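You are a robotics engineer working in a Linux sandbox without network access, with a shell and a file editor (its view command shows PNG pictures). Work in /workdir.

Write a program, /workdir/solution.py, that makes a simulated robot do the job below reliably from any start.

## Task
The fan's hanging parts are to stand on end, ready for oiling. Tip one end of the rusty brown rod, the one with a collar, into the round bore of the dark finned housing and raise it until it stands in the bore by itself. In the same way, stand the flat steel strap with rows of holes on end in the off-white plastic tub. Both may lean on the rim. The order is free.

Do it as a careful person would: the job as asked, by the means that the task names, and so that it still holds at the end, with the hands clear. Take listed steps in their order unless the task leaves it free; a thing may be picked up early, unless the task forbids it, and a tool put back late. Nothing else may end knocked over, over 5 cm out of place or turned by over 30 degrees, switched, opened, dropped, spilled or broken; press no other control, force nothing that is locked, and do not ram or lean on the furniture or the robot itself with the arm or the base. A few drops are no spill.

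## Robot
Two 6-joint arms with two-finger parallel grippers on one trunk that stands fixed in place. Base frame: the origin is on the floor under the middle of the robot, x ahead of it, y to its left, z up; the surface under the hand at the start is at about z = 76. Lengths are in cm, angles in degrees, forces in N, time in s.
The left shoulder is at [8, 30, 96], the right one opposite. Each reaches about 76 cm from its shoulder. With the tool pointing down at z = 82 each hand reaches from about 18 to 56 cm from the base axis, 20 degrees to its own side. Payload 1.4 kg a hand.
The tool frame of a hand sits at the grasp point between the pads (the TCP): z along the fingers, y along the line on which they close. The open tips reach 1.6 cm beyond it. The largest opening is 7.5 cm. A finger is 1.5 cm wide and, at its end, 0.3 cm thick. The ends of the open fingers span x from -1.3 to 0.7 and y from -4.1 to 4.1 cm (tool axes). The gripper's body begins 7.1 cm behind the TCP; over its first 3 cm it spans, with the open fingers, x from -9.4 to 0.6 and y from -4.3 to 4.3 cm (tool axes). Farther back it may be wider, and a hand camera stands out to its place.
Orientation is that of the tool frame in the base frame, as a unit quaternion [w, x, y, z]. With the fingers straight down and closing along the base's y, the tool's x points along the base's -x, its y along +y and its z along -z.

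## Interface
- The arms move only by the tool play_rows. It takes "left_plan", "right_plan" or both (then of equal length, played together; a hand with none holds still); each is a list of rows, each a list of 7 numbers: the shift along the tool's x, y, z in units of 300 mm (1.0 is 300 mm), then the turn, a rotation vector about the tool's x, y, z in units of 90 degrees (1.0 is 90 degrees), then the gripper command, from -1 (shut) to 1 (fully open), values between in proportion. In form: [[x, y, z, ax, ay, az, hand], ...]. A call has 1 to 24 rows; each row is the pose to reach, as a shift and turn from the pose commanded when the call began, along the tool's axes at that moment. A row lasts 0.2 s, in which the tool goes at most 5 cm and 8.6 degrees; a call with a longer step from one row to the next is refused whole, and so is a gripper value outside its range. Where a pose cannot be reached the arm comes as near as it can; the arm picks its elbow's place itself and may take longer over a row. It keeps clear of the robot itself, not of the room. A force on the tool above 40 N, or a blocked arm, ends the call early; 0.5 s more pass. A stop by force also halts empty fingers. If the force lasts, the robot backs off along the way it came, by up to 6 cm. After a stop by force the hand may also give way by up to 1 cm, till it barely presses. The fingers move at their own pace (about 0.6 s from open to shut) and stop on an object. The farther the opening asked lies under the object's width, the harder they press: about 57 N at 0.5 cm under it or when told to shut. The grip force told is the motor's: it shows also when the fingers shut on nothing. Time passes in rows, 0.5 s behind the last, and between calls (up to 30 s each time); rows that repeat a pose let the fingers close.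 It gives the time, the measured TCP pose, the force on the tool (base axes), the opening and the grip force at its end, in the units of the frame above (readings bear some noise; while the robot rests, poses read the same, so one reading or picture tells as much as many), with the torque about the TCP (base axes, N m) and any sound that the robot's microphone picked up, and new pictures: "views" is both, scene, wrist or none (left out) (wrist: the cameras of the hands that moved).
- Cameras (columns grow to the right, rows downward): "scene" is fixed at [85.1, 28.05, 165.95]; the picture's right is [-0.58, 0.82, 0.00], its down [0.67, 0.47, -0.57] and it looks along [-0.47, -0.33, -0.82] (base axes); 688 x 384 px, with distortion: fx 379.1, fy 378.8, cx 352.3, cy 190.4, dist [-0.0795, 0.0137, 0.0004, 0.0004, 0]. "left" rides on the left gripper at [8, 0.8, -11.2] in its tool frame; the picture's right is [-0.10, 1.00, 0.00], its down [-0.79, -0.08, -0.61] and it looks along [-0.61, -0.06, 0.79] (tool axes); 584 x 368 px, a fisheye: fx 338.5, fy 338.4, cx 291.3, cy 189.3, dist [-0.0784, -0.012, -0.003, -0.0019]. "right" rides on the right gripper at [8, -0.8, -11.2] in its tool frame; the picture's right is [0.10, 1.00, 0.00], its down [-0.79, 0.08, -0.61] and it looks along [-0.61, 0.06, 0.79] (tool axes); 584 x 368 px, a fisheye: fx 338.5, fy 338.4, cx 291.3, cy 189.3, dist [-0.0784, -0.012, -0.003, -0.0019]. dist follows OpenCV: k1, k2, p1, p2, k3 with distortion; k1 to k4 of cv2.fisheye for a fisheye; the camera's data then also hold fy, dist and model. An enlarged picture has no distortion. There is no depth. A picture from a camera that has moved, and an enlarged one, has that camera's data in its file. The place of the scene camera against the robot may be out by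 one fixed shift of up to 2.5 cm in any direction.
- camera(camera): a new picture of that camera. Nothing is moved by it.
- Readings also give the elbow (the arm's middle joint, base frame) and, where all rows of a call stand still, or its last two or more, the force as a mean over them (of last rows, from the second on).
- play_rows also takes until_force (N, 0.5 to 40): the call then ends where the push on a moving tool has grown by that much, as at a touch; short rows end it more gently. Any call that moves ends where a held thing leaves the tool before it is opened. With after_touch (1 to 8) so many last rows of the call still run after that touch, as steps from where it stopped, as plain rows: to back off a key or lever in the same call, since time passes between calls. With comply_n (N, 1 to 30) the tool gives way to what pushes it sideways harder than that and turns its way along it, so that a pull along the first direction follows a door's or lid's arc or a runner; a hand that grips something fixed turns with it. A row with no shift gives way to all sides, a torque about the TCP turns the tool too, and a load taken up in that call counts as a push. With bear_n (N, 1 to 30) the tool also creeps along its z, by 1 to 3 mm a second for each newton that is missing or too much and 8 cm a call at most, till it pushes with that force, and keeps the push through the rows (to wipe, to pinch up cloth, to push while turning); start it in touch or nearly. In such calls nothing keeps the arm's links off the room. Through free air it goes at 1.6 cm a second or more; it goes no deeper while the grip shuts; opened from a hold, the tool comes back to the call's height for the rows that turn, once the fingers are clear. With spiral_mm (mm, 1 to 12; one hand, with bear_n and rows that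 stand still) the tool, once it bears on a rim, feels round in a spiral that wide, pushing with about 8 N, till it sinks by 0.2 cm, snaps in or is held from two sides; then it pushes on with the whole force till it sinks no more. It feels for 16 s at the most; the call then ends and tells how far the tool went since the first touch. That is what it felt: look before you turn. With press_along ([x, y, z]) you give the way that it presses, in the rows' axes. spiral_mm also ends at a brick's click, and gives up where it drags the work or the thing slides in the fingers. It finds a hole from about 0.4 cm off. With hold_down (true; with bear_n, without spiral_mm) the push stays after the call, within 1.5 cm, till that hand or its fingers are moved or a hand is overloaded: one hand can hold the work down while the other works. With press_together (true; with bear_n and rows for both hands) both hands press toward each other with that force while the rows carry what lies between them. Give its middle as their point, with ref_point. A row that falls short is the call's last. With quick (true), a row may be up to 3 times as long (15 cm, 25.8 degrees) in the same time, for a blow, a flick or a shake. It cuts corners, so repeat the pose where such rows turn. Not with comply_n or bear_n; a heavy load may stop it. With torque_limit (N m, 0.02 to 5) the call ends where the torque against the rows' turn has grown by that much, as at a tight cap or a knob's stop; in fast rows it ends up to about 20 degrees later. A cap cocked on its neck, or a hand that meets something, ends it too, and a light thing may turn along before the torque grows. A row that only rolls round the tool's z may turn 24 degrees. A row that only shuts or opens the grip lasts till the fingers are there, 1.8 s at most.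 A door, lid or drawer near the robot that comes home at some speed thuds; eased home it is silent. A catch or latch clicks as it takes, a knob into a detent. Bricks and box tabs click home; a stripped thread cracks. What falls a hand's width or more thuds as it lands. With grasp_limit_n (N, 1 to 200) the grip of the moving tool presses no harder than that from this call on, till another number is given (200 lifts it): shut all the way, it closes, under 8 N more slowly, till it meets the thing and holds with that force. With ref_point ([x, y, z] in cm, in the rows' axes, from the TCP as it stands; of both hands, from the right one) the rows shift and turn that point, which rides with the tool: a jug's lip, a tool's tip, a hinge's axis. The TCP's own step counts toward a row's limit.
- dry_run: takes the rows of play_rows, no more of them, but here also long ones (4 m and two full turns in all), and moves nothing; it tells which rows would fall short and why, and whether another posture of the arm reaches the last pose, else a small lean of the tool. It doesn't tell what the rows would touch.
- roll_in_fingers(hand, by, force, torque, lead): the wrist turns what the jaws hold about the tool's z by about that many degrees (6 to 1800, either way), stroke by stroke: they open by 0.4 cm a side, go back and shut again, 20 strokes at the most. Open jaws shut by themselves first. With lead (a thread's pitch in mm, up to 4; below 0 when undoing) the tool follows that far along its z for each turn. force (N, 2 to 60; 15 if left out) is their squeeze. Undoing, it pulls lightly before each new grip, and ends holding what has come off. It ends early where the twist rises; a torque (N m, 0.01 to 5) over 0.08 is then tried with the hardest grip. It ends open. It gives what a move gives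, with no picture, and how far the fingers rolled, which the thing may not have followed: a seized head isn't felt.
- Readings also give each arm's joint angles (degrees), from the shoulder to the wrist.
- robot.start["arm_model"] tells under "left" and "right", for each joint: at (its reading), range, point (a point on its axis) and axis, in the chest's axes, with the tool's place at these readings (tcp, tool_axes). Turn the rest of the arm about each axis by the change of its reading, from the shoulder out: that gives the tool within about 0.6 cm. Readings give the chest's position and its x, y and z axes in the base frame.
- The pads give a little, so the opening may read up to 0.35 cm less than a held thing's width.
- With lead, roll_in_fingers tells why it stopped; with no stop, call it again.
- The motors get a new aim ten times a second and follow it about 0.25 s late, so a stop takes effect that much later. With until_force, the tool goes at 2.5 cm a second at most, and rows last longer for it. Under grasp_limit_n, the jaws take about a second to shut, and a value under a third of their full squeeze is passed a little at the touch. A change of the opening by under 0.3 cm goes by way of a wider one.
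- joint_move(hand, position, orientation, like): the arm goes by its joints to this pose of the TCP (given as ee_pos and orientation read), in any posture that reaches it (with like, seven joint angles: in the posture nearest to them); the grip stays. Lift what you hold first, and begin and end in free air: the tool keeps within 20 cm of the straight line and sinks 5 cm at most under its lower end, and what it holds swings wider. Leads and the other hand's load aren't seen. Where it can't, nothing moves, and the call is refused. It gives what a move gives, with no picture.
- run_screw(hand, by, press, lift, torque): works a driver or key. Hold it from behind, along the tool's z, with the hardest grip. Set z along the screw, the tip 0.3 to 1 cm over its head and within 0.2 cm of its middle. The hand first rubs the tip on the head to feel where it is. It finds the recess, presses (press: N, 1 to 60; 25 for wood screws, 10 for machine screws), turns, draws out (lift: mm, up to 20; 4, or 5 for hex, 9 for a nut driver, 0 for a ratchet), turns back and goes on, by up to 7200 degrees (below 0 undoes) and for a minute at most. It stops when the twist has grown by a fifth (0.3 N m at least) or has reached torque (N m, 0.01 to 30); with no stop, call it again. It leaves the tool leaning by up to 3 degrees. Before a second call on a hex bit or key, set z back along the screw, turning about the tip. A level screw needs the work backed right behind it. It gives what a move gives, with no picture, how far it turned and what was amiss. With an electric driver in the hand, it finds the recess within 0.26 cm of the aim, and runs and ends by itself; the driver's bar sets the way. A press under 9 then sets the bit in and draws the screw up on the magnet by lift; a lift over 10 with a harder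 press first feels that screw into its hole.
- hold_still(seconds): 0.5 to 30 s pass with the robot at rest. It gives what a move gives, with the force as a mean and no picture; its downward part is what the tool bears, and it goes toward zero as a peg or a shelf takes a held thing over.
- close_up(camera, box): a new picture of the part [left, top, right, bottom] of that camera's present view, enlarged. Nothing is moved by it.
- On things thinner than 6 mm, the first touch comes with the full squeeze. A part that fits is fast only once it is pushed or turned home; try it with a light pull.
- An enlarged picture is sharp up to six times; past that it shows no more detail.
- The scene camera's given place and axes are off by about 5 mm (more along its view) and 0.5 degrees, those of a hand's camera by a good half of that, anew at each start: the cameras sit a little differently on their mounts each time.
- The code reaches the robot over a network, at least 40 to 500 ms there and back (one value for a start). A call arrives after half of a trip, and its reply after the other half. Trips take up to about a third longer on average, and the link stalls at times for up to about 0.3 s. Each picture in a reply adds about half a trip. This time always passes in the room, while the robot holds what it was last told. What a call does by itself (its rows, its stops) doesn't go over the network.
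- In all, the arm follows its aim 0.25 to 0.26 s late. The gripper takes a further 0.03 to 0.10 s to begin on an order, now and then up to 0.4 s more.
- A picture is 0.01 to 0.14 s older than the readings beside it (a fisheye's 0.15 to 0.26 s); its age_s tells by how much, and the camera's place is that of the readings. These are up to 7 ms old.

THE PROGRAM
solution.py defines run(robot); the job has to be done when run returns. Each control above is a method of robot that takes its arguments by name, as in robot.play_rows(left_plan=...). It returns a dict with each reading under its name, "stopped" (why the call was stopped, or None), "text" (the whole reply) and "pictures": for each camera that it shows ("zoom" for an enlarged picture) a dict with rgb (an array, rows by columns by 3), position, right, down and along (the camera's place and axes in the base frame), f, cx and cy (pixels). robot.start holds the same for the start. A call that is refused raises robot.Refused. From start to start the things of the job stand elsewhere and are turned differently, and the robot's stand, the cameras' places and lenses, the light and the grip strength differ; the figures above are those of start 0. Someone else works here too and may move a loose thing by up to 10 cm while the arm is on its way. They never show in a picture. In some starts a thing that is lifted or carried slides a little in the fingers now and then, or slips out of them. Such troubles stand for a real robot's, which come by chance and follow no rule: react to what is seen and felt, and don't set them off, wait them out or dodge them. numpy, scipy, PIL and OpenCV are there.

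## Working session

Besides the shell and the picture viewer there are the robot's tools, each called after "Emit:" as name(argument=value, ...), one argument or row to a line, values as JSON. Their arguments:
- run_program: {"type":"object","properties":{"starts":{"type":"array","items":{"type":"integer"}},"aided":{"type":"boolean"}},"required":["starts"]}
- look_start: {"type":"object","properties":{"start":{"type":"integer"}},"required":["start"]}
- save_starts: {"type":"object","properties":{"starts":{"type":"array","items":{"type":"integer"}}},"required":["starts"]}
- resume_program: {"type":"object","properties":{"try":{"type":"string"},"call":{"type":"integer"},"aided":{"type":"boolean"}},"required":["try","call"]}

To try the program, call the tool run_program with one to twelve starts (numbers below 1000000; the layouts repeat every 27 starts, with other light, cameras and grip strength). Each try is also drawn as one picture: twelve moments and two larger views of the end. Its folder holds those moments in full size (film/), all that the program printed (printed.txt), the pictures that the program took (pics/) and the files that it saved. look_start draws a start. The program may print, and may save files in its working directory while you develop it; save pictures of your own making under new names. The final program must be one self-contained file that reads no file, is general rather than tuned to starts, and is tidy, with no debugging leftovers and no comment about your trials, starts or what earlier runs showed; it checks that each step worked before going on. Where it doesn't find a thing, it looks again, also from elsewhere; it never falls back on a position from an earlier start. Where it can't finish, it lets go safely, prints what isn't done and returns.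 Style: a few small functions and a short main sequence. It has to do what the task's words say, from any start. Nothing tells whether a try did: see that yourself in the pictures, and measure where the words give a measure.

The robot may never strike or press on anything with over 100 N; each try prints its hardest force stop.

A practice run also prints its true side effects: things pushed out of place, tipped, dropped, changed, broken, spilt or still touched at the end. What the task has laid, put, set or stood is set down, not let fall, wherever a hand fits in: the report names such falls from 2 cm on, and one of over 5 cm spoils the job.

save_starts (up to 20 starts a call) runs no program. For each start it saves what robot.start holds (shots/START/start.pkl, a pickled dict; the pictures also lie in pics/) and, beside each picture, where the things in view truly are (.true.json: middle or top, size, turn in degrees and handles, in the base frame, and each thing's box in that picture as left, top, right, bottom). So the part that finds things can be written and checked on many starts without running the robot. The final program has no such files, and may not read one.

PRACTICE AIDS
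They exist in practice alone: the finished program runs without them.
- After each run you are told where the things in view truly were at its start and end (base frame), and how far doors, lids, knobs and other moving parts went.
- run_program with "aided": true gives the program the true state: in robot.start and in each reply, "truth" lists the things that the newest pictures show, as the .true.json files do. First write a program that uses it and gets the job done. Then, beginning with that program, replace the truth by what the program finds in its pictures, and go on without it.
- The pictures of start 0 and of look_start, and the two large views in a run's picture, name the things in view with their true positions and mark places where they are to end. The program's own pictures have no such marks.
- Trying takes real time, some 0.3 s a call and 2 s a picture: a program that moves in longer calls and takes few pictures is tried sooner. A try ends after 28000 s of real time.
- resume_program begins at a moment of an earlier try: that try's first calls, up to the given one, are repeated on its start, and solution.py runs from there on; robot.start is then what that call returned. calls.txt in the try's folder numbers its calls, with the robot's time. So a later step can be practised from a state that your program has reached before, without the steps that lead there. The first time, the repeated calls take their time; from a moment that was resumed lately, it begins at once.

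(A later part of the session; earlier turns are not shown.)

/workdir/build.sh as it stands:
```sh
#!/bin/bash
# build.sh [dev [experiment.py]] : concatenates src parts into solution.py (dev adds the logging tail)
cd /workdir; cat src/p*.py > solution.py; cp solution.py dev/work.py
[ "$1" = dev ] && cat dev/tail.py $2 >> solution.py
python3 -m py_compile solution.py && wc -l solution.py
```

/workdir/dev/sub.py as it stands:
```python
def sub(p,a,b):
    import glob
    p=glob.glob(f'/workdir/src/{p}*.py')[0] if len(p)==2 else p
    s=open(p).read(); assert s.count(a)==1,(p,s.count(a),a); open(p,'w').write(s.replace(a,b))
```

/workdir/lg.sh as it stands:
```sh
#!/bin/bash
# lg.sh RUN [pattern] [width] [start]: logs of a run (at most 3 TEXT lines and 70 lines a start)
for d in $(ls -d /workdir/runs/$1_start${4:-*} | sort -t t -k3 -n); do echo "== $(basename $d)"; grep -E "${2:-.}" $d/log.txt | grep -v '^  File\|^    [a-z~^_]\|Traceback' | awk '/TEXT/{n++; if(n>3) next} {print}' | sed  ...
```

Emit:
run_program(
  starts=[100,101,102,103,104],
)

```text
start 100: the program ran to its end; ended at 499 s after 228 calls; force stops 0; side effects: none; picture: runs/043_start100/film.png
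truly, at the start (base frame, cm): short rusty down-rod middle [36.0, 6.1, 77.5], turned 149.0 degrees; bore of the finned housing top [78.1, 37.8, 75.9], turned 135.0 degrees; slotted strap middle [62.2, 31.9, 76.2], turned 132.0 degrees; plastic tub middle [77.5, -8.9, 80.3], turned 153.0 degrees; grey fan top cover middle [30.8, 48.1, 83.3], turned 175.0 degrees; grey fan stator middle [30.8, 48.1, 85.3], turned 175.0 degrees; grey fan bottom cover middle [30.8, 48.1, 79.4], turned 175.0 degrees; combination pliers handle middle [43.3, 51.4, 76.7], turned to 0.0 degrees (shut 0.0, open 32.0); combination pliers middle [41.5, 50.5, 76.7], turned -99.0 degrees; notebook middle [30.5, 53.0, 76.8], turned 95.0 degrees; hexagonal pot middle [55.0, 50.1, 78.0], turned 141.0 degrees; thin screwdriver middle [59.7, 42.2, 76.6], turned -98.0 degrees; short screwdriver middle [47.6, 54.9, 77.0], turned -83.0 degrees; pin punch middle [39.6, 60.8, 76.4], turned -92.0 degrees; parts tray middle [67.2, 10.6, 77.2], turned 135.0 degrees; old capacitor middle [34.5, 68.5, 77.0], turned 107.0 degrees
truly, at the end (base frame, cm): short rusty down-rod middle [74.2, 36.5, 91.2], turned -168.0 degrees; slotted strap middle [76.9, -8.8, 81.6], turned 106.0 degrees; plastic tub middle [78.2, -8.5, 80.3], turned 153.0 degrees; grey fan top cover middle [30.8, 48.1, 83.3], turned 175.0 degrees; wire scale middle [19.0, 65.0, 77.7], turned 115.0 degrees; grey fan stator middle [30.8, 48.1, 85.3], turned 175.0 degrees; steel scale pan middle [25.7, 67.6, 81.6], turned 135.0 degrees; grey fan bottom cover middle [30.8, 48.1, 79.4], turned 175.0 degrees; fan canopy middle [14.3, 75.5, 78.5], turned 135.0 degrees; notebook middle [30.5, 53.0, 76.8], turned 95.0 degrees; bunch of burnt copper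 wire middle [29.2, 79.2, 87.9], turned -135.0 degrees; bunch of burnt copper wire middle [26.5, 81.8, 87.9], turned 135.0 degrees; winder crank middle [29.2, 82.1, 86.7], turned to 0.0 degrees (shut 0.0, open 360.0); bunch of burnt copper wire middle [31.9, 81.8, 87.9], turned -45.0 degrees; old capacitor middle [34.5, 68.5, 77.0], turned 107.0 degrees; bunch of burnt copper wire middle [29.2, 84.5, 87.9], turned 45.0 degrees
truly, parts that move: combination pliers handle turns from 0 (shut) to 32 (open) degrees: 0 at the start, 0 to 0 on the way, 0 at the end; tare key slides from 0 (shut) to 2 (open) mm: -0 at the start, -0 to -0 on the way, -0 at the end; turn counter turns from 0 (shut) to 360 (open) degrees: 0 at the start, 0 to 0 on the way, 0 at the end; winder crank turns from 0 (shut) to 360 (open) degrees: 0 at the start, 0 to 0 on the way, 0 at the end
Done: the strap in the tub.
Done: the rod in the housing.

start 101: the program ran to its end; ended at 455 s after 228 calls; force stops 0; side effects: none; picture: runs/043_start101/film.png
truly, at the start (base frame, cm): short rusty down-rod middle [16.7, -18.8, 77.4], turned 152.0 degrees; bore of the finned housing top [62.6, -46.3, 75.9], turned 45.0 degrees; slotted strap middle [57.1, -11.9, 76.2], turned -108.0 degrees; plastic tub middle [26.6, -55.4, 80.3], turned -146.0 degrees; parts tray middle [35.4, -35.4, 77.2], turned 45.0 degrees; slot insulating paper middle [48.6, -50.3, 76.0]; finned motor housing middle [64.1, -47.9, 82.7], turned 45.0 degrees; leather wallet middle [43.5, -59.4, 77.4], turned 31.0 degrees; thin screwdriver middle [67.0, -27.9, 76.6], turned 172.0 degrees; hexagonal pot middle [74.8, -23.2, 78.0], turned 51.0 degrees; combination pliers handle middle [76.2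, -11.5, 76.7], turned to 0.0 degrees (shut 0.0, open 32.0); combination pliers middle [75.3, -9.7, 76.7], turned 171.0 degrees; grey fan top cover middle [72.8, 1.0, 83.3], turned 85.0 degrees; grey fan stator middle [72.8, 1.0, 85.3], turned 85.0 degrees; grey fan bottom cover middle [72.8, 1.0, 79.4], turned 85.0 degrees
truly, at the end (base frame, cm): short rusty down-rod middle [58.6, -44.9, 91.0], turned 170.0 degrees; bore of the finned housing top [62.6, -46.3, 75.9], turned 45.0 degrees; slotted strap middle [28.3, -59.8, 83.3], turned 10.0 degrees; plastic tub middle [27.2, -56.1, 80.3], turned -148.0 degrees; rewound fan stator middle [10.6, -74.2, 83.7], turned 115.0 degrees; rewound fan bottom cover middle [10.6, -74.2, 77.8], turned 115.0 degrees; oil can middle [-9.6, -73.9, 85.3], turned 65.0 degrees; parts tray middle [35.4, -35.4, 77.2], turned 45.0 degrees; leather wallet middle [43.5, -59.4, 77.4], turned 31.0 degrees; burnt fan stator middle [38.2, -76.4, 83.7], turned 65.0 degrees
truly, parts that move: combination pliers handle turns from 0 (shut) to 32 (open) degrees: 0 at the start, 0 to 0 on the way, 0 at the end
Done: the strap in the tub.
Done: the rod in the housing.

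start 102: the program ran to its end; ended at 605 s after 264 calls; force stops 0; side effects: none; picture: runs/043_start102/film.png
truly, at the start (base frame, cm): short rusty down-rod middle [21.5, 41.2, 77.5], turned 97.0 degrees; bore of the finned housing top [77.0, 16.5, 75.9], turned 90.0 degrees; slotted strap middle [44.6, 22.4, 76.2], turned 82.0 degrees; plastic tub middle [47.3, -14.5, 80.3], turned -96.0 degrees; oil can middle [45.5, -54.0, 85.3], turned 110.0 degrees; rewound fan stator middle [60.0, -40.0, 83.7], turned 160.0 degrees; rewound fan bottom cover middle [60.0, -40.0, 77.8], turned 160.0 degrees; grey fan top cover middle [50.8, 57.2, 83.3], turned 130.0 degrees; parts tray middle [50.0, 5.0, 77.2], turned 90.0 degrees; grey fan stator middle [50.8, 57.2, 85.3], turned 130.0 degrees; grey fan bottom cover middle [50.8, 57.2, 79.4], turned 130.0 degrees; thin screwdriver middle [67.1, 32.6, 76.6], turned -143.0 degrees; combination pliers handle middle [62.0, 50.7, 76.7], turned to 0.0 degrees (shut 0.0, open 32.0); combination pliers middle [60.1, 51.4, 76.7], turned -144.0 degrees; hexagonal pot middle [69.3, 41.5, 78.0], turned 96.0 degrees; notebook middle [54.0, 60.9, 76.8], turned 50.0 degrees
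truly, at the end (base frame, cm): short rusty down-rod middle [73.1, 18.0, 91.2], turned 171.0 degrees; bore of the finned housing top [77.0, 16.5, 75.9], turned 90.0 degrees; slotted strap middle [50.9, -17.2, 83.3], turned 53.0 degrees; plastic tub middle [47.7, -14.8, 80.3], turned -95.0 degrees; oil can middle [45.5, -54.0, 85.3], turned 110.0 degrees
truly, parts that move: combination pliers handle turns from 0 (shut) to 32 (open) degrees: 0 at the start, 0 to 0 on the way, 0 at the end; tare key slides from 0 (shut) to 2 (open) mm: -0 at the start, -0 to -0 on the way, -0 at the end
the rod does not go into the housing
Done: the strap in the tub.
Done: the rod in the housing.

start 103: the program ran to its end; ended at 493 s after 226 calls; force stops 0; side effects: none; picture: runs/043_start103/film.png
truly, at the start (base frame, cm): short rusty down-rod middle [28.7, 6.2, 77.5], turned -59.0 degrees; bore of the finned housing top [49.9, 59.0, 75.9], turned 135.0 degrees; slotted strap middle [25.2, 41.4, 76.2], turned 139.0 degrees; plastic tub middle [49.6, 12.7, 80.3], turned 123.0 degrees; parts tray middle [38.9, 31.8, 77.2], turned 135.0 degrees; slot insulating paper middle [53.9, 45.1, 76.0]; leather wallet middle [63.0, 40.0, 77.4], turned 121.0 degrees; finned motor housing middle [51.4, 60.6, 82.7], turned 135.0 degrees; thin screwdriver middle [31.5, 63.4, 76.6], turned -98.0 degrees; oil can middle [77.5, -13.1, 85.3], turned 155.0 degrees; burnt fan stator middle [79.9, 34.6, 83.7], turned 155.0 degrees; burnt fan bottom cover middle [79.9, 34.6, 77.8], turned 155.0 degrees; hexagonal pot middle [26.7, 71.3, 78.0], turned 141.0 degrees
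truly, at the end (base frame, cm): short rusty down-rod middle [45.7, 58.0, 91.0], turned -169.0 degrees; slotted strap middle [54.7, 12.3, 83.3], turned 81.0 degrees; plastic tub middle [50.6, 12.9, 80.3], turned 120.0 degrees; grey fan top cover middle [2.5, 69.3, 83.3], turned 175.0 degrees; grey fan stator middle [2.5, 69.3, 85.3], turned 175.0 degrees; grey fan bottom cover middle [2.5, 69.3, 79.4], turned 175.0 degrees; combination pliers middle [13.2, 71.7, 76.7], turned -99.0 degrees; combination pliers handle middle [15.0, 72.6, 76.7], turned to 0.0 degrees (shut 0.0, open 32.0); notebook middle [2.2, 74.2, 76.8], turned 95.0 degrees; hexagonal pot middle [26.7, 71.3, 78.0], turned 141.0 degrees; thin screwdriver middle [31.5, 63.4, 76.6], turned -98.0 degrees; short screwdriver middle [19.3, 76.1, 77.0], turned -83.0 degrees; pin punch middle [11.3, 82.0, 76.4], turned -92.0 degrees; steel scale pan middle [-2.5, 88.8, 81.6], turned 135.0 degrees; parts tray middle [38.9, 31.8, 77.2], turned 135.0 degrees
truly, parts that move: combination pliers handle turns from 0 (shut) to 32 (open) degrees: 0 at the start, 0 to 0 on the way, 0 at the end
the left hand does not hold the rod
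stopped in row 1 (left hand): the held thing left the tool; the commanded pose is now the measured one
Done: the strap in the tub.
Done: the rod in the housing.

start 104: the program ran to its end; ended at 987 s after 439 calls; force stops 0; side effects: none; picture: runs/043_start104/film.png
truly, at the start (base frame, cm): short rusty down-rod middle [22.0, 11.8, 77.5], turned -92.0 degrees; bore of the finned housing top [53.4, 55.5, 75.9], turned 135.0 degrees; slotted strap middle [16.8, 50.9, 76.2], turned 153.0 degrees; plastic tub middle [55.6, 8.6, 80.3], turned 11.0 degrees; parts tray middle [42.4, 28.3, 77.2], turned 135.0 degrees; slot insulating paper middle [57.4, 41.6, 76.0]; leather wallet middle [66.5, 36.4, 77.4], turned 121.0 degrees; finned motor housing middle [54.9, 57.0, 82.7], turned 135.0 degrees; thin screwdriver middle [35.0, 59.9, 76.6], turned -98.0 degrees; hexagonal pot middle [30.3, 67.7, 78.0], turned 141.0 degrees; oil can middle [81.0, -16.6, 85.3], turned 155.0 degrees; burnt fan stator middle [83.4, 31.1, 83.7], turned 155.0 degrees
truly, at the end (base frame, cm): short rusty down-rod middle [49.5, 54.8, 89.8], turned -169.0 degrees; bore of the finned housing top [53.4, 55.5, 75.9], turned 135.0 degrees; slotted strap middle [60.1, 6.9, 83.3], turned -113.0 degrees; plastic tub middle [56.3, 8.4, 80.3], turned 10.0 degrees; grey fan top cover middle [6.1, 65.8, 83.3], turned 175.0 degrees; grey fan stator middle [6.1, 65.8, 85.3], turned 175.0 degrees; grey fan bottom cover middle [6.1, 65.8, 79.4], turned 175.0 degrees; notebook middle [5.7, 70.6, 76.8], turned 95.0 degrees; combination pliers middle [16.8, 68.2, 76.7], turned -99.0 degrees; combination pliers handle middle [18.5, 69.1, 76.7], turned to 0.0 degrees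 (shut 0.0, open 32.0); hexagonal pot middle [30.3, 67.7, 78.0], turned 141.0 degrees; short screwdriver middle [22.8, 72.5, 77.0], turned -83.0 degrees; pin punch middle [14.8, 78.5, 76.4], turned -92.0 degrees; steel scale pan middle [1.0, 85.3, 81.6], turned 135.0 degrees; thin screwdriver middle [35.0, 59.9, 76.6], turned -98.0 degrees; wire scale middle [-5.7, 82.6, 77.7], turned 115.0 degrees
truly, parts that move: combination pliers handle turns from 0 (shut) to 32 (open) degrees: 0 at the start, 0 to 0 on the way, 0 at the end; tare key slides from 0 (shut) to 2 (open) mm: -0 at the start, -0 to -0 on the way, -0 at the end
stopped in row 2 (left hand): the held thing left the tool; the commanded pose is now the measured one
stopped in row 6 (left hand): the held thing left the tool; the commanded pose is now the measured one
the strap is not brought over the tub
stopped in row 10 (left hand): the held thing left the tool; the commanded pose is now the measured one
Done: the strap in the tub.
Done: the rod in the housing.
```

View /workdir/runs/043_start104/film.png

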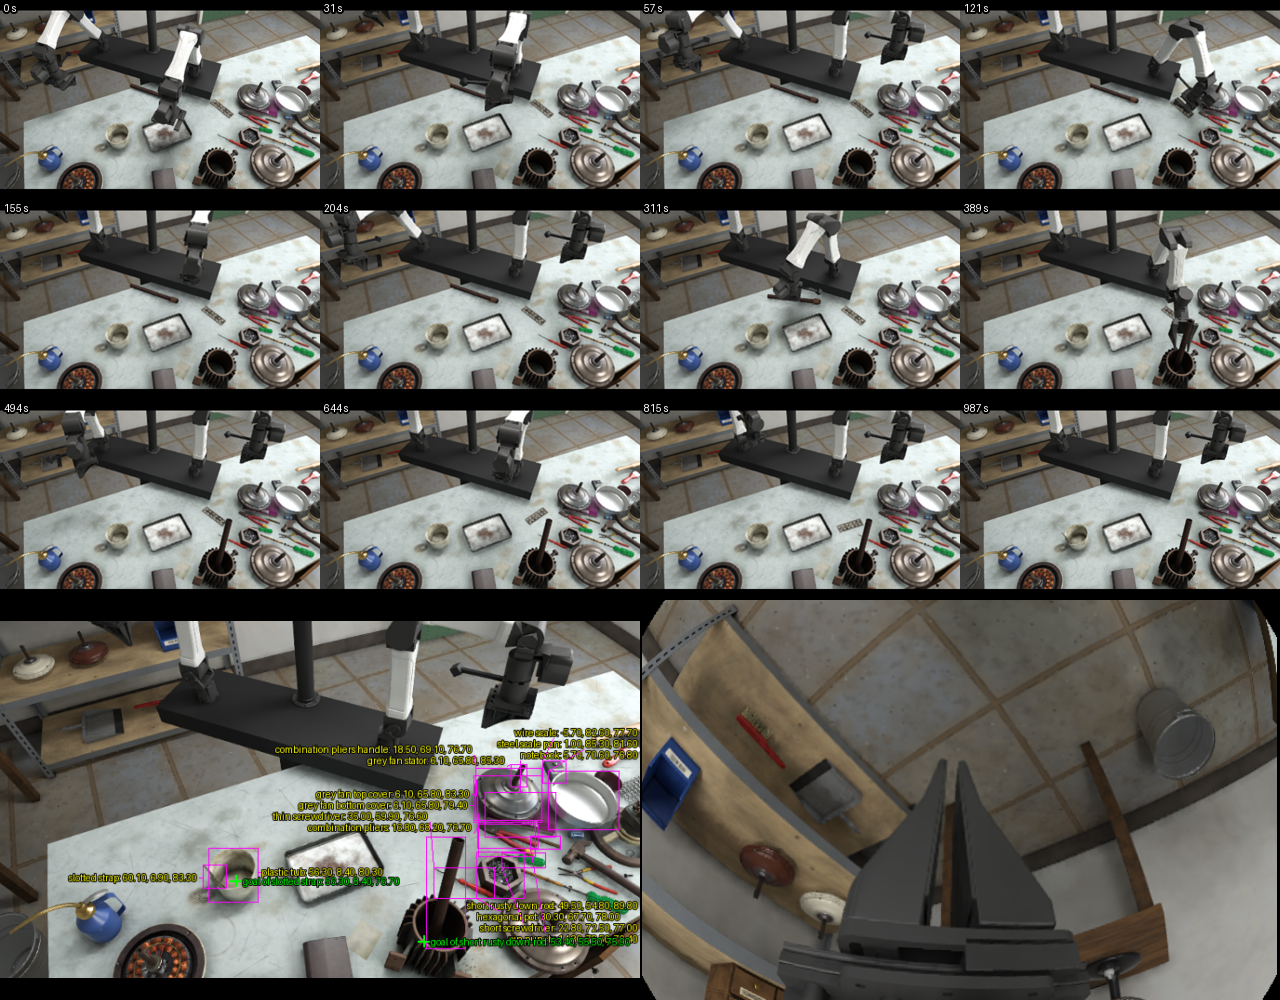

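```bash
cd /workdir; ls runs/043_start104 runs/043_start104/film; cat runs/043_start104/printed.txt; head -5 runs/043_start104/calls.txt | cut -c1-300
```

```text
runs/043_start104:
calls.txt
film
film.png
pics
printed.txt
solution.py

runs/043_start104/film:
00_0s.png
01_31s.png
02_57s.png
03_121s.png
04_155s.png
05_204s.png
06_311s.png
07_389s.png
08_494s.png
09_644s.png
10_815s.png
11_987s.png
stopped in row 2 (left hand): the held thing left the tool; the commanded pose is now the measured one
stopped in row 6 (left hand): the held thing left the tool; the commanded pose is now the measured one
the strap is not brought over the tub
stopped in row 10 (left hand): the held thing left the tool; the commanded pose is now the measured one
Done: the strap in the tub.
Done: the rod in the housing.
1 2.1 s play_rows
2 4.1 s play_rows
3 8.9 s play_rows
4 11.4 s play_rows
5 11.5 s camera
```

```bash
cd /workdir; cat > dev/endpics.py <<'E'
import sys,glob,cv2,numpy as np,os
rows=[]
for d in sorted(glob.glob(f'/workdir/runs/{sys.argv[1]}_start*')):
    ps=sorted(glob.glob(d+'/pics/*.png'), key=lambda p:int(os.path.basename(p).split('_')[0]))
    z=[p for p in ps if 'zoom' in p][-2:]
    ims=[cv2.resize(cv2.imread(p),(300,260)) for p in z]
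    im=np.vstack(ims); cv2.putText(im,d.split('start')[1],(5,20),0,0.7,(0,255,255),2)
    rows.append(im)
cv2.imwrite('/tmp/end.png',np.hstack(rows))
E
python3 dev/endpics.py 043
```

```text
(no output)
```

View /tmp/end.png

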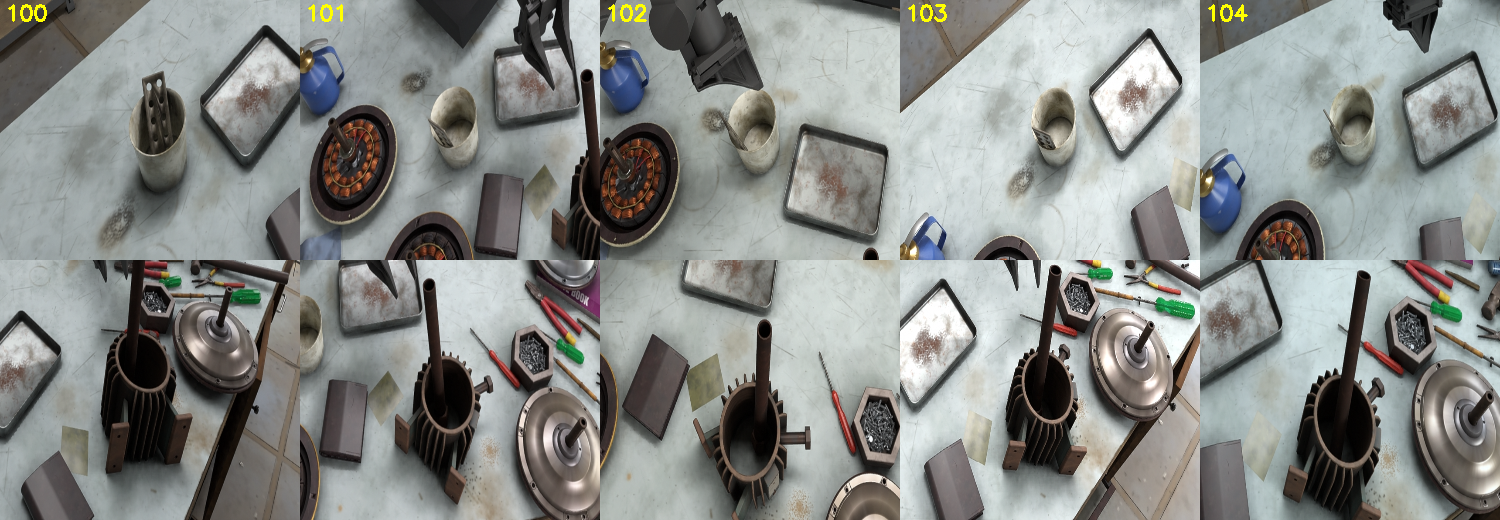

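```bash
cd /workdir; cat dev/st1.py; cat dev/st2.py; cd dev; python3 st2.py 032 033 034 035 039 041 042 2>&1 | cut -c1-200 | head -70
```

```text
import re,glob,numpy as np,sys
np.set_printoptions(precision=1,suppress=True)
def v(s): return np.array(list(map(float,s.split())))
for f in sorted(sum([glob.glob(f'/workdir/runs/{r}_*/log.txt') for r in sys.argv[1:]],[])):
    L=open(f).read().split('\n');ves={}
    for i,l in enumerate(L):
        m=re.search(r' (tub|housing) .*?\[(.*?)\].*TRUE \[(.*?)\]',l)
        if m: ves[m[1]]=(v(m[2]),v(m[3]))
        m=re.search(r' look (tub|housing) .*?\[(.*?)\]',l)
        if m and m[1] in ves: ves[m[1]]=(v(m[2]),ves[m[1]][1])
        m=re.search(r'HOVER face(-?\d+) lean(-?\d+) tilt(\S+) cost \S+ (.) w (\S+)',l)
        if m:
            th='strap' if float(m[5])>3 else 'rod';V=ves.get('tub' if th=='strap' else 'housing')
            if V is None: continue
            a=np.radians(float(m[1]));R=np.array([[-np.cos(a),-np.sin(a),0],[np.sin(a),-np.cos(a),0],[0,0,1]])
            out=[]
            for k in L[i+1:i+8]:
                n=re.search(r'load \[(.*?)\] hd \S+ tilt (\S+) TRUE \[(.*?)\] yaw \S+ tilt (\S+) z \[(.*?),',k)
                if n: out.append((R@((v(n[3])-v(n[1]))-(V[1]-V[0])*(1,1,0)),n[2],n[4]))
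                n=re.search(r'released.*tilt (\S+)',k)
                if n: out.append(n[1]);break
            print(th,f.split('/')[3],m[4],m[1],m[2],m[3],*out)
import re,glob,numpy as np,sys
for f in sorted(sum([glob.glob(f'/workdir/runs/{r}_*/log.txt') for r in sys.argv[1:]],[])):
    L=open(f).read().split('\n');sw=[]
    for i,l in enumerate(L):
        if 'PLAN' in l: plan=' '.join(l.split()[7:11]);sw=[]
        m=re.search(r'sink -> (\S+) . w \S+ g 0 F \[(.*?)\]',l)
        if m: snk=m[1]+' Fz'+m[2].split()[-1]
        m=re.search(r'swung \w+ (\S+)',l)
        if m: sw.append(m[1])
        m=re.search(r'lifted.*tilt (\S+) TRUE.*z \[(.*?), (.*?)\]',l)
        if m: sw.append(f'(lift {m[1]} true ±{np.degrees(np.arcsin(min(1,(float(m[3])-float(m[2])-.4)/14))):.0f})')
        m=re.search(r'HOVER face(-?\d+) lean(-?\d+) tilt(\S+) cost \S+ (.) w (\S+)',l)
        if m and float(m[5])>3:
            n=re.search(r'load \[(.*?)\] hd \S+ tilt (\S+) TRUE \[(.*?)\] yaw \S+ tilt (\S+) z \[(.*?),',L[i+1])
            if not n: continue
            b,t=float(n[2]),float(n[4]);e=(t-b) if m[2]=='180' else (b-(180-t))
            print(f.split('/')[3],plan,'sink',snk,'true sunk %.0f'%e,*sw)
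032_start3 turn180 off4.7 side-0 pitch12 sink -0.6 Fz12.3 true sunk 6 -5.2 -1.3 (lift -1 true ±4) 1.4
032_start4 turn0 off4.7 side-0 pitch12 sink 0.2 Fz8.1 true sunk -3 8.4 -6.2 (lift 1 true ±2) 6.6
032_start6 turn180 off4.7 side-0 pitch0 sink -0.1 Fz9.4 true sunk 0 -1.3 (lift -0 true ±1) -3.9
033_start10 turn180 off4.7 side-0 pitch0 sink 0.1 Fz8.5 true sunk 0 0.9 (lift -2 true ±2) -0.6
033_start11 turn180 off4.7 side-0 pitch0 sink -0.1 Fz16.8 true sunk 2 -2.1 (lift 0 true ±1) -0.6
034_start12 turn180 off4.7 side-0 pitch0 sink -0.1 Fz6.8 true sunk -7 -0.9 (lift -1 true ±1) 8.3 1.4
034_start22 turn180 off4.7 side-0 pitch22 sink -0.0 Fz10.1 true sunk 0 0.9 1.2 0.3 (lift 19 true ±21) -5.5 0.3
034_start24 turn0 off4.7 side-0 pitch22 sink -0.2 Fz9.4 true sunk 5 -3.2 -0.3 (lift 1 true ±4) 2.7
035_start13 turn180 off4.7 side-0 pitch30 sink -0.8 Fz7.9 true sunk 0 -5.0 -4.1 (lift 1 true ±3) 4.7
035_start14 turn180 off4.7 side-0 pitch0 sink -0.1 Fz12.7 true sunk 0 -1.1 (lift -0 true ±0) -1.1
035_start15 turn180 off4.7 side-0 pitch12 sink -0.2 Fz10.1 true sunk -1 -2.3 -2.8 (lift -0 true ±0) -3.4
035_start16 turn180 off4.7 side-0 pitch12 sink -0.1 Fz7.8 true sunk -1 0.2 0.2 (lift -0 true ±0) -1.2
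035_start19 turn180 off4.7 side-0 pitch22 sink -0.5 Fz5.2 true sunk 1 -5.8 -2.6 (lift 2 true ±5) -2.3
039_start1 turn180 off4.7 side-0 pitch0 sink -0.2 Fz5.3 true sunk 1 -3.0 (lift -2 true ±2) -3.7
039_start17 turn180 off4.7 side-0 pitch0 sink 0.1 Fz7.1 true sunk -1 0.4 (lift -1 true ±2) 1.4
039_start20 turn0 off4.7 side-0 pitch12 sink -0.2 Fz6.1 true sunk -7 -1.5 (lift 1 true ±2) 6.2
039_start7 turn180 off3.5 side-0 pitch-10 sink -0.0 Fz6.8 true sunk 0 -0.1 (lift -3 true ±3) 0.8
039_start8 turn180 off4.7 side-0 pitch22 sink 0.1 Fz8.8 true sunk 2 1.2 (lift 1 true ±2) 2.4
041_start21 turn180 off4.7 side-0 pitch-10 sink -0.1 Fz8.3 true sunk 2 -1.4 (lift 0 true ±0) -0.8
041_start23 turn180 off4.7 side-0 pitch0 sink 0.1 Fz12.7 true sunk -1 -1.1 (lift -1 true ±1) -1.8
041_start25 turn180 off4.7 side-0 pitch0 sink -0.0 Fz6.6 true sunk -1 -2.0 (lift -2 true ±2) -2.7
041_start26 turn180 off4.7 side-0 pitch0 sink 0.0 Fz8.4 true sunk 0 0.6 (lift -2 true ±2) 0.4
041_start35 turn0 off4.7 side-0 pitch22 sink -0.0 Fz6.8 true sunk 1 0.0 (lift 2 true ±3) 0.6
042_start18 turn180 off4.7 side-0 pitch12 sink -0.2 Fz17.1 true sunk 10 -3.9 -4.4 (lift -0 true ±0) 8.0 -4.3 -0.7
042_start36 turn180 off4.7 side-0 pitch-10 sink -0.2 Fz4.2 true sunk 0 -3.5 (lift -1 true ±2) -2.1
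042_start45 turn180 off4.7 side-0 pitch12 sink -0.1 Fz19.8 true sunk 8 -3.4 -0.4 (lift 0 true ±5) 3.6
042_start47 turn0 off4.7 side-0 pitch12 sink -0.1 Fz7.5 true sunk -1 -0.7 (lift 0 true ±1) 9.0 7.9 -13.5 11.5 -0.9
042_start72 turn180 off4.7 side-0 pitch12 sink -0.0 Fz19.3 true sunk 5 -1.8 -1.8 (lift -0 true ±1) -1.2
```

View /workdir/runs/043_start102/film.png

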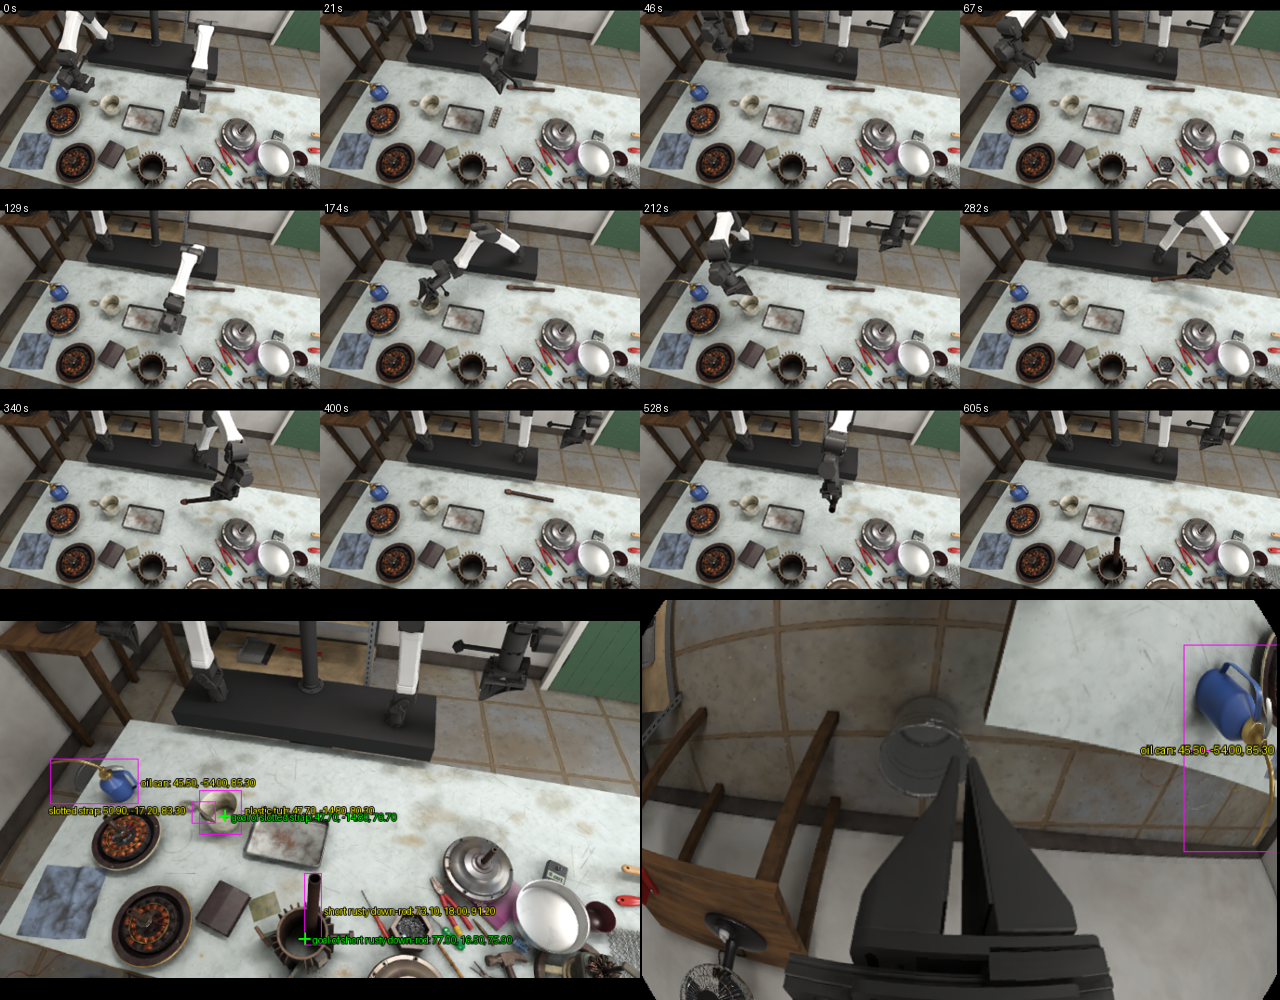

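```bash
cd /workdir; awk '{printf "%s:%s:%s ", $1,$2,substr($4,1,2)}' runs/043_start102/calls.txt | cut -c1-4000; echo; ./lg.sh 041 '.' 200 21 | tail -32
```

```text
1:2.2:pl 2:4.4:pl 3:9.4:pl 4:11.7:pl 5:12.0:ca 6:15.6:pl 7:15.9:ca 8:20.5:pl 9:20.8:ca 10:26.9:pl 11:32.1:pl 12:32.4:ca 13:36.9:pl 14:37.2:ca 15:40.8:pl 16:41.0:ca 17:46.1:pl 18:46.4:ca 19:50.0:pl 20:50.3:ca 21:54.8:pl 22:55.0:ca 23:61.2:pl 24:66.5:pl 25:66.8:ca 26:71.4:pl 27:71.6:ca 28:75.2:pl 29:75.5:ca 30:76.0:cl 31:76.4:cl 32:76.9:cl 33:77.3:cl 34:77.8:cl 35:78.2:cl 36:78.7:cl 37:79.2:cl 38:114.8:pl 39:117.0:pl 40:118.0:pl 41:118.3:cl 42:118.8:ca 43:129.1:pl 44:130.1:pl 45:131.1:pl 46:132.1:pl 47:132.3:cl 48:132.8:ca 49:141.2:pl 50:142.3:pl 51:143.3:pl 52:144.3:pl 53:145.4:pl 54:146.4:pl 55:147.3:pl 56:148.3:pl 57:149.3:pl 58:150.3:pl 59:151.4:pl 60:154.2:pl 61:156.3:pl 62:156.6:ca 63:164.6:pl 64:166.6:pl 65:166.9:cl 66:167.5:ca 67:168.9:pl 68:170.3:pl 69:171.8:pl 70:173.0:pl 71:174.1:pl 72:175.1:pl 73:176.1:pl 74:177.2:pl 75:178.3:pl 76:179.4:pl 77:180.4:pl 78:181.4:pl 79:182.4:pl 80:183.4:pl 81:184.5:pl 82:185.5:pl 83:187.8:pl 84:190.4:pl 85:190.7:cl 86:197.9:pl 87:203.6:pl 88:205.3:pl 89:211.6:pl 90:212.6:pl 91:212.9:ca 92:219.1:cl 93:235.1:pl 94:236.1:pl 95:239.9:pl 96:240.2:cl 97:240.6:ca 98:252.1:pl 99:252.3:cl 100:252.7:ca 101:262.9:pl 102:263.8:pl 103:264.8:pl 104:265.9:pl 105:266.9:pl 106:267.9:pl 107:268.9:pl 108:270.0:pl 109:270.9:pl 110:271.9:pl 111:273.0:pl 112:274.0:pl 113:276.6:pl 114:278.6:pl 115:278.9:ca 116:281.4:pl 117:281.7:ca 118:289.3:pl 119:292.5:pl 120:293.6:jo 121:294.7:jo 122:295.0:cl 123:295.4:ca 124:301.6:pl 125:301.9:cl 126:302.4:ca 127:316.4:pl 128:317.5:jo 129:318.6:jo 130:318.9:cl 131:319.4:ca 132:320.7:jo 133:321.7:jo 134:322.8:jo 135:323.8:jo 136:324.8:jo 137:325.8:jo 138:326.9:jo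 139:328.0:jo 140:329.0:jo 141:330.2:jo 142:331.4:jo 143:331.7:ca 144:339.9:pl 145:344.3:pl 146:345.3:pl 147:346.5:pl 148:347.9:pl 149:349.1:pl 150:350.3:pl 151:351.3:pl 152:352.2:pl 153:353.3:pl 154:354.3:pl 155:355.3:pl 156:356.3:pl 157:357.3:pl 158:358.3:pl 159:359.2:pl 160:360.2:pl 161:362.6:pl 162:364.6:pl 163:369.6:pl 164:369.9:ca 165:374.0:pl 166:374.3:ca 167:379.0:pl 168:379.2:ca 169:385.6:pl 170:390.8:pl 171:391.0:ca 172:395.9:pl 173:396.2:ca 174:399.5:pl 175:399.8:ca 176:404.9:pl 177:405.1:ca 178:409.2:pl 179:409.4:ca 180:414.2:pl 181:414.4:ca 182:420.9:pl 183:426.2:pl 184:426.5:ca 185:431.6:pl 186:431.9:ca 187:435.3:pl 188:435.6:ca 189:436.1:cl 190:436.6:cl 191:437.0:cl 192:437.5:cl 193:437.9:cl 194:438.4:cl 195:438.9:cl 196:439.3:cl 197:472.8:pl 198:473.8:pl 199:474.1:cl 200:474.6:ca 201:483.6:pl 202:483.9:cl 203:484.4:ca 204:493.4:pl 205:494.4:pl 206:495.4:pl 207:496.4:pl 208:497.5:pl 209:498.5:pl 210:499.5:pl 211:500.5:pl 212:501.5:pl 213:502.5:pl 214:505.1:pl 215:507.2:pl 216:507.4:ca 217:515.3:pl 218:517.3:pl 219:518.5:jo 220:519.6:jo 221:520.6:jo 222:520.9:cl 223:521.4:ca 224:528.3:pl 225:528.6:cl 226:529.1:ca 227:540.6:pl 228:541.7:jo 229:542.8:jo 230:543.8:jo 231:544.1:cl 232:544.6:ca 233:546.0:jo 234:547.0:jo 235:548.1:jo 236:549.1:jo 237:550.2:jo 238:551.3:jo 239:552.3:jo 240:553.3:jo 241:554.4:jo 242:555.4:jo 243:556.4:jo 244:557.4:jo 245:558.4:jo 246:559.4:jo 247:560.4:jo 248:561.4:jo 249:562.4:jo 250:563.5:jo 251:564.5:jo 252:565.5:jo 253:568.3:pl 254:571.0:pl 255:571.3:cl 256:572.3:cl 257:579.5:pl 258:582.4:pl 259:588.6:pl 260:589.6:pl 261:589.9:ca 262:596.7:cl 263:597.7:cl 264:604.5:pl 

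128 swung rod 3.3
128 lifted l w 2.36 g 52 F [-1.3 -2.6 -7.9] lag [0. 1.1 -1.1] q4 -3.1/-2.3 | load [22.5 46.2 96.2] hd -81 tilt 42 TRUE [22.4 46. 95.6] yaw 98.0 tilt 42 z [84.1, 107.0]
128 PRINT the rod is not brought over the housing
128 lifted l w 2.36 g 52 F [-1.3 -2.6 -7.9] lag [0. 1.1 -1.1] q4 -3.1/-2.3 | load [22.5 46.2 96.2] hd -81 tilt 42 TRUE [22.4 46. 95.6] yaw 98.0 tilt 42 z [84.1, 107.0]
131 before sink l w 2.36 g 52 F [0. 0.6 -3.6] lag [-0.1 1.5 -0.8] q4 -3.7/-3.0 | load [23.6 42.6 94. ] hd -82 tilt 35 TRUE [23.4 42.4 93.3] yaw 98.0 tilt 36 z [82.9, 103.6]
146 trace 3.1/0.3/2 2.5/0.2/2 2.0/0.2/3 1.8/0.5/6 1.7/0.9/7 1.7/1.4/12 1.7/1.9/16
147 sink -> -0.1 l w 2.21 g 52 F [-2.6 -1.6 16. ] lag [-0. -0. 1.9] q4 3.8/-3.0 | load [23.5 42.5 73.3] hd -82 tilt 34 TRUE [23.7 40.7 77.4] yaw 97.0 tilt 23 z [75.0, 79.8]
151 released l w 5.40 g 0 F [1.7 -0.5 -1.9] lag [0.1 -0.4 -0.4] TRUE [23.5 40.7 77.3] yaw 97.0 tilt 30 z [74.9, 79.7]
185 find tub 0.80
185 find strap 0.80
185 find housing 0.70
185 find rod 0.77
185 SURVEY (51s) rss 424 errors {'left': array([-0.4, 0. , 0. , 0.1, 1.5, -1.1]), 'right': array([0.9, 0.2, -0.4, -0.6, -0.8, -0.4])}
185 tub [47.7 -14.2 84.7] hd 0 tilt -0 TRUE [47.3 -14.5 80.3] yaw -96.0 tilt 0 z [76.0, 84.7]
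185 strap [51.6 26.5 76.4] hd -5 tilt -0 TRUE [51.7 26.2 76.2] yaw 84.0 tilt 0 z [76.0, 76.4]
185 housing [77.1 17.2 89.5] hd 0 tilt -0 TRUE [77. 16.5 75.9] yaw 90.0 tilt None z None
185 rod [23.3 41.1 77.4] hd -83 tilt -0 TRUE [23.5 40.7 77.3] yaw 97.0 tilt 30 z [74.9, 79.7]
185 PLAN strap take 0.1 l turn180 off4.7 side-0 pitch-10 STAND (2s)
189 look strap 0.65 moved 0.1 [51.6 26.6 76.4] hd -5 tilt -0 matches 269 TRUE [51.7 26.2 76.2] yaw 84.0 tilt 0 z [76.0, 76.4]
197 look strap 0.65 moved 0.1 [51.5 26.5 76.4] hd -5 tilt -0 matches 276 TRUE [51.7 26.2 76.2] yaw 84.0 tilt 0 z [76.0, 76.4]
207 trace 2.9/0.3/14 2.6/0.5/2 2.2/0.6/6 1.7/0.5/11 1.6/1.0/8 1.6/1.5/8 1.6/1.9/10
207 sink -> -0.1 l w 6.95 g 0 F [4.7 -0.6 8.3] lag [-0.5 0.1 1.9] 
209 grip l w 4.32 g 52 F [-6.2 0.8 5.7] lag [-0.4 0.2 1.9]
211 swung strap -1.4
211 lifted l w 4.32 g 52 F [1.9 -0.2 -1.8] lag [0. 0.1 -0.8] q4 -0.4/-0.3 | load [52.4 26.5 82.6] hd 175 tilt 0 TRUE [52.6 26.3 82.2] yaw 85.0 tilt 0 z [82.0, 82.5]
214 look tub 0.78 moved 0.2 [47.5 -14.2 84.7] hd 0 tilt -0 TRUE [47.3 -14.5 80.3] yaw -96.0 tilt 0 z [76.0, 84.7]
215 swung strap -0.8
215 HOVER face153 lean180 tilt24/22 cost 2.9 l w 4.32 g 52 F [-3.6 4.3 0.1] lag [-0.2 0.1 -1. ] q4 2.6/1.6
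217 before sink l w 4.32 g 52 F [3.5 -4.3 1.3] lag [-0.2 0.2 -1. ] q4 2.3/1.6 | load [50.1 -15.3 96.1] hd 153 tilt 66 TRUE [50.5 -15.6 95.6] yaw 63.0 tilt 68 z [89.0, 102.3]
231 trace 11.8/-0.9/9 11.8/-0.3/8 11.8/0.1/4 11.7/0.6/5 11.7/1.1/3 11.7/1.6/4 11.6/2.0/3
232 sink -> 0.4 l w 4.32 g 52 F [-0.6 0.8 2.9] lag [0.4 -0.5 2. ] q4 -2.4/1.6 | load [51.1 -16.1 83.3] hd 155 tilt 69 TRUE [51.4 -16.4 83.1] yaw 63.0 tilt 71 z [76.4, 89.8]
236 released l w 6.82 g 0 F [3.7 -3.9 -2.2] lag [0.1 0.1 -0.7] TRUE [48.4 -14.9 81.6] yaw 69.0 tilt 46 z [76.4, 86.8]
```

```bash
cd /workdir/dev; python3 - <<'E'
from sub import sub
sub('p6','load.swing = swing if swing > 7 else 0','load.swing = swing if swing > 10 else 0')
sub('p5','(stands.tilt / 20) ** 4','(stands.tilt / 17) ** 4')
E
cd ..; ./build.sh dev
```

```text
1437 solution.py
```

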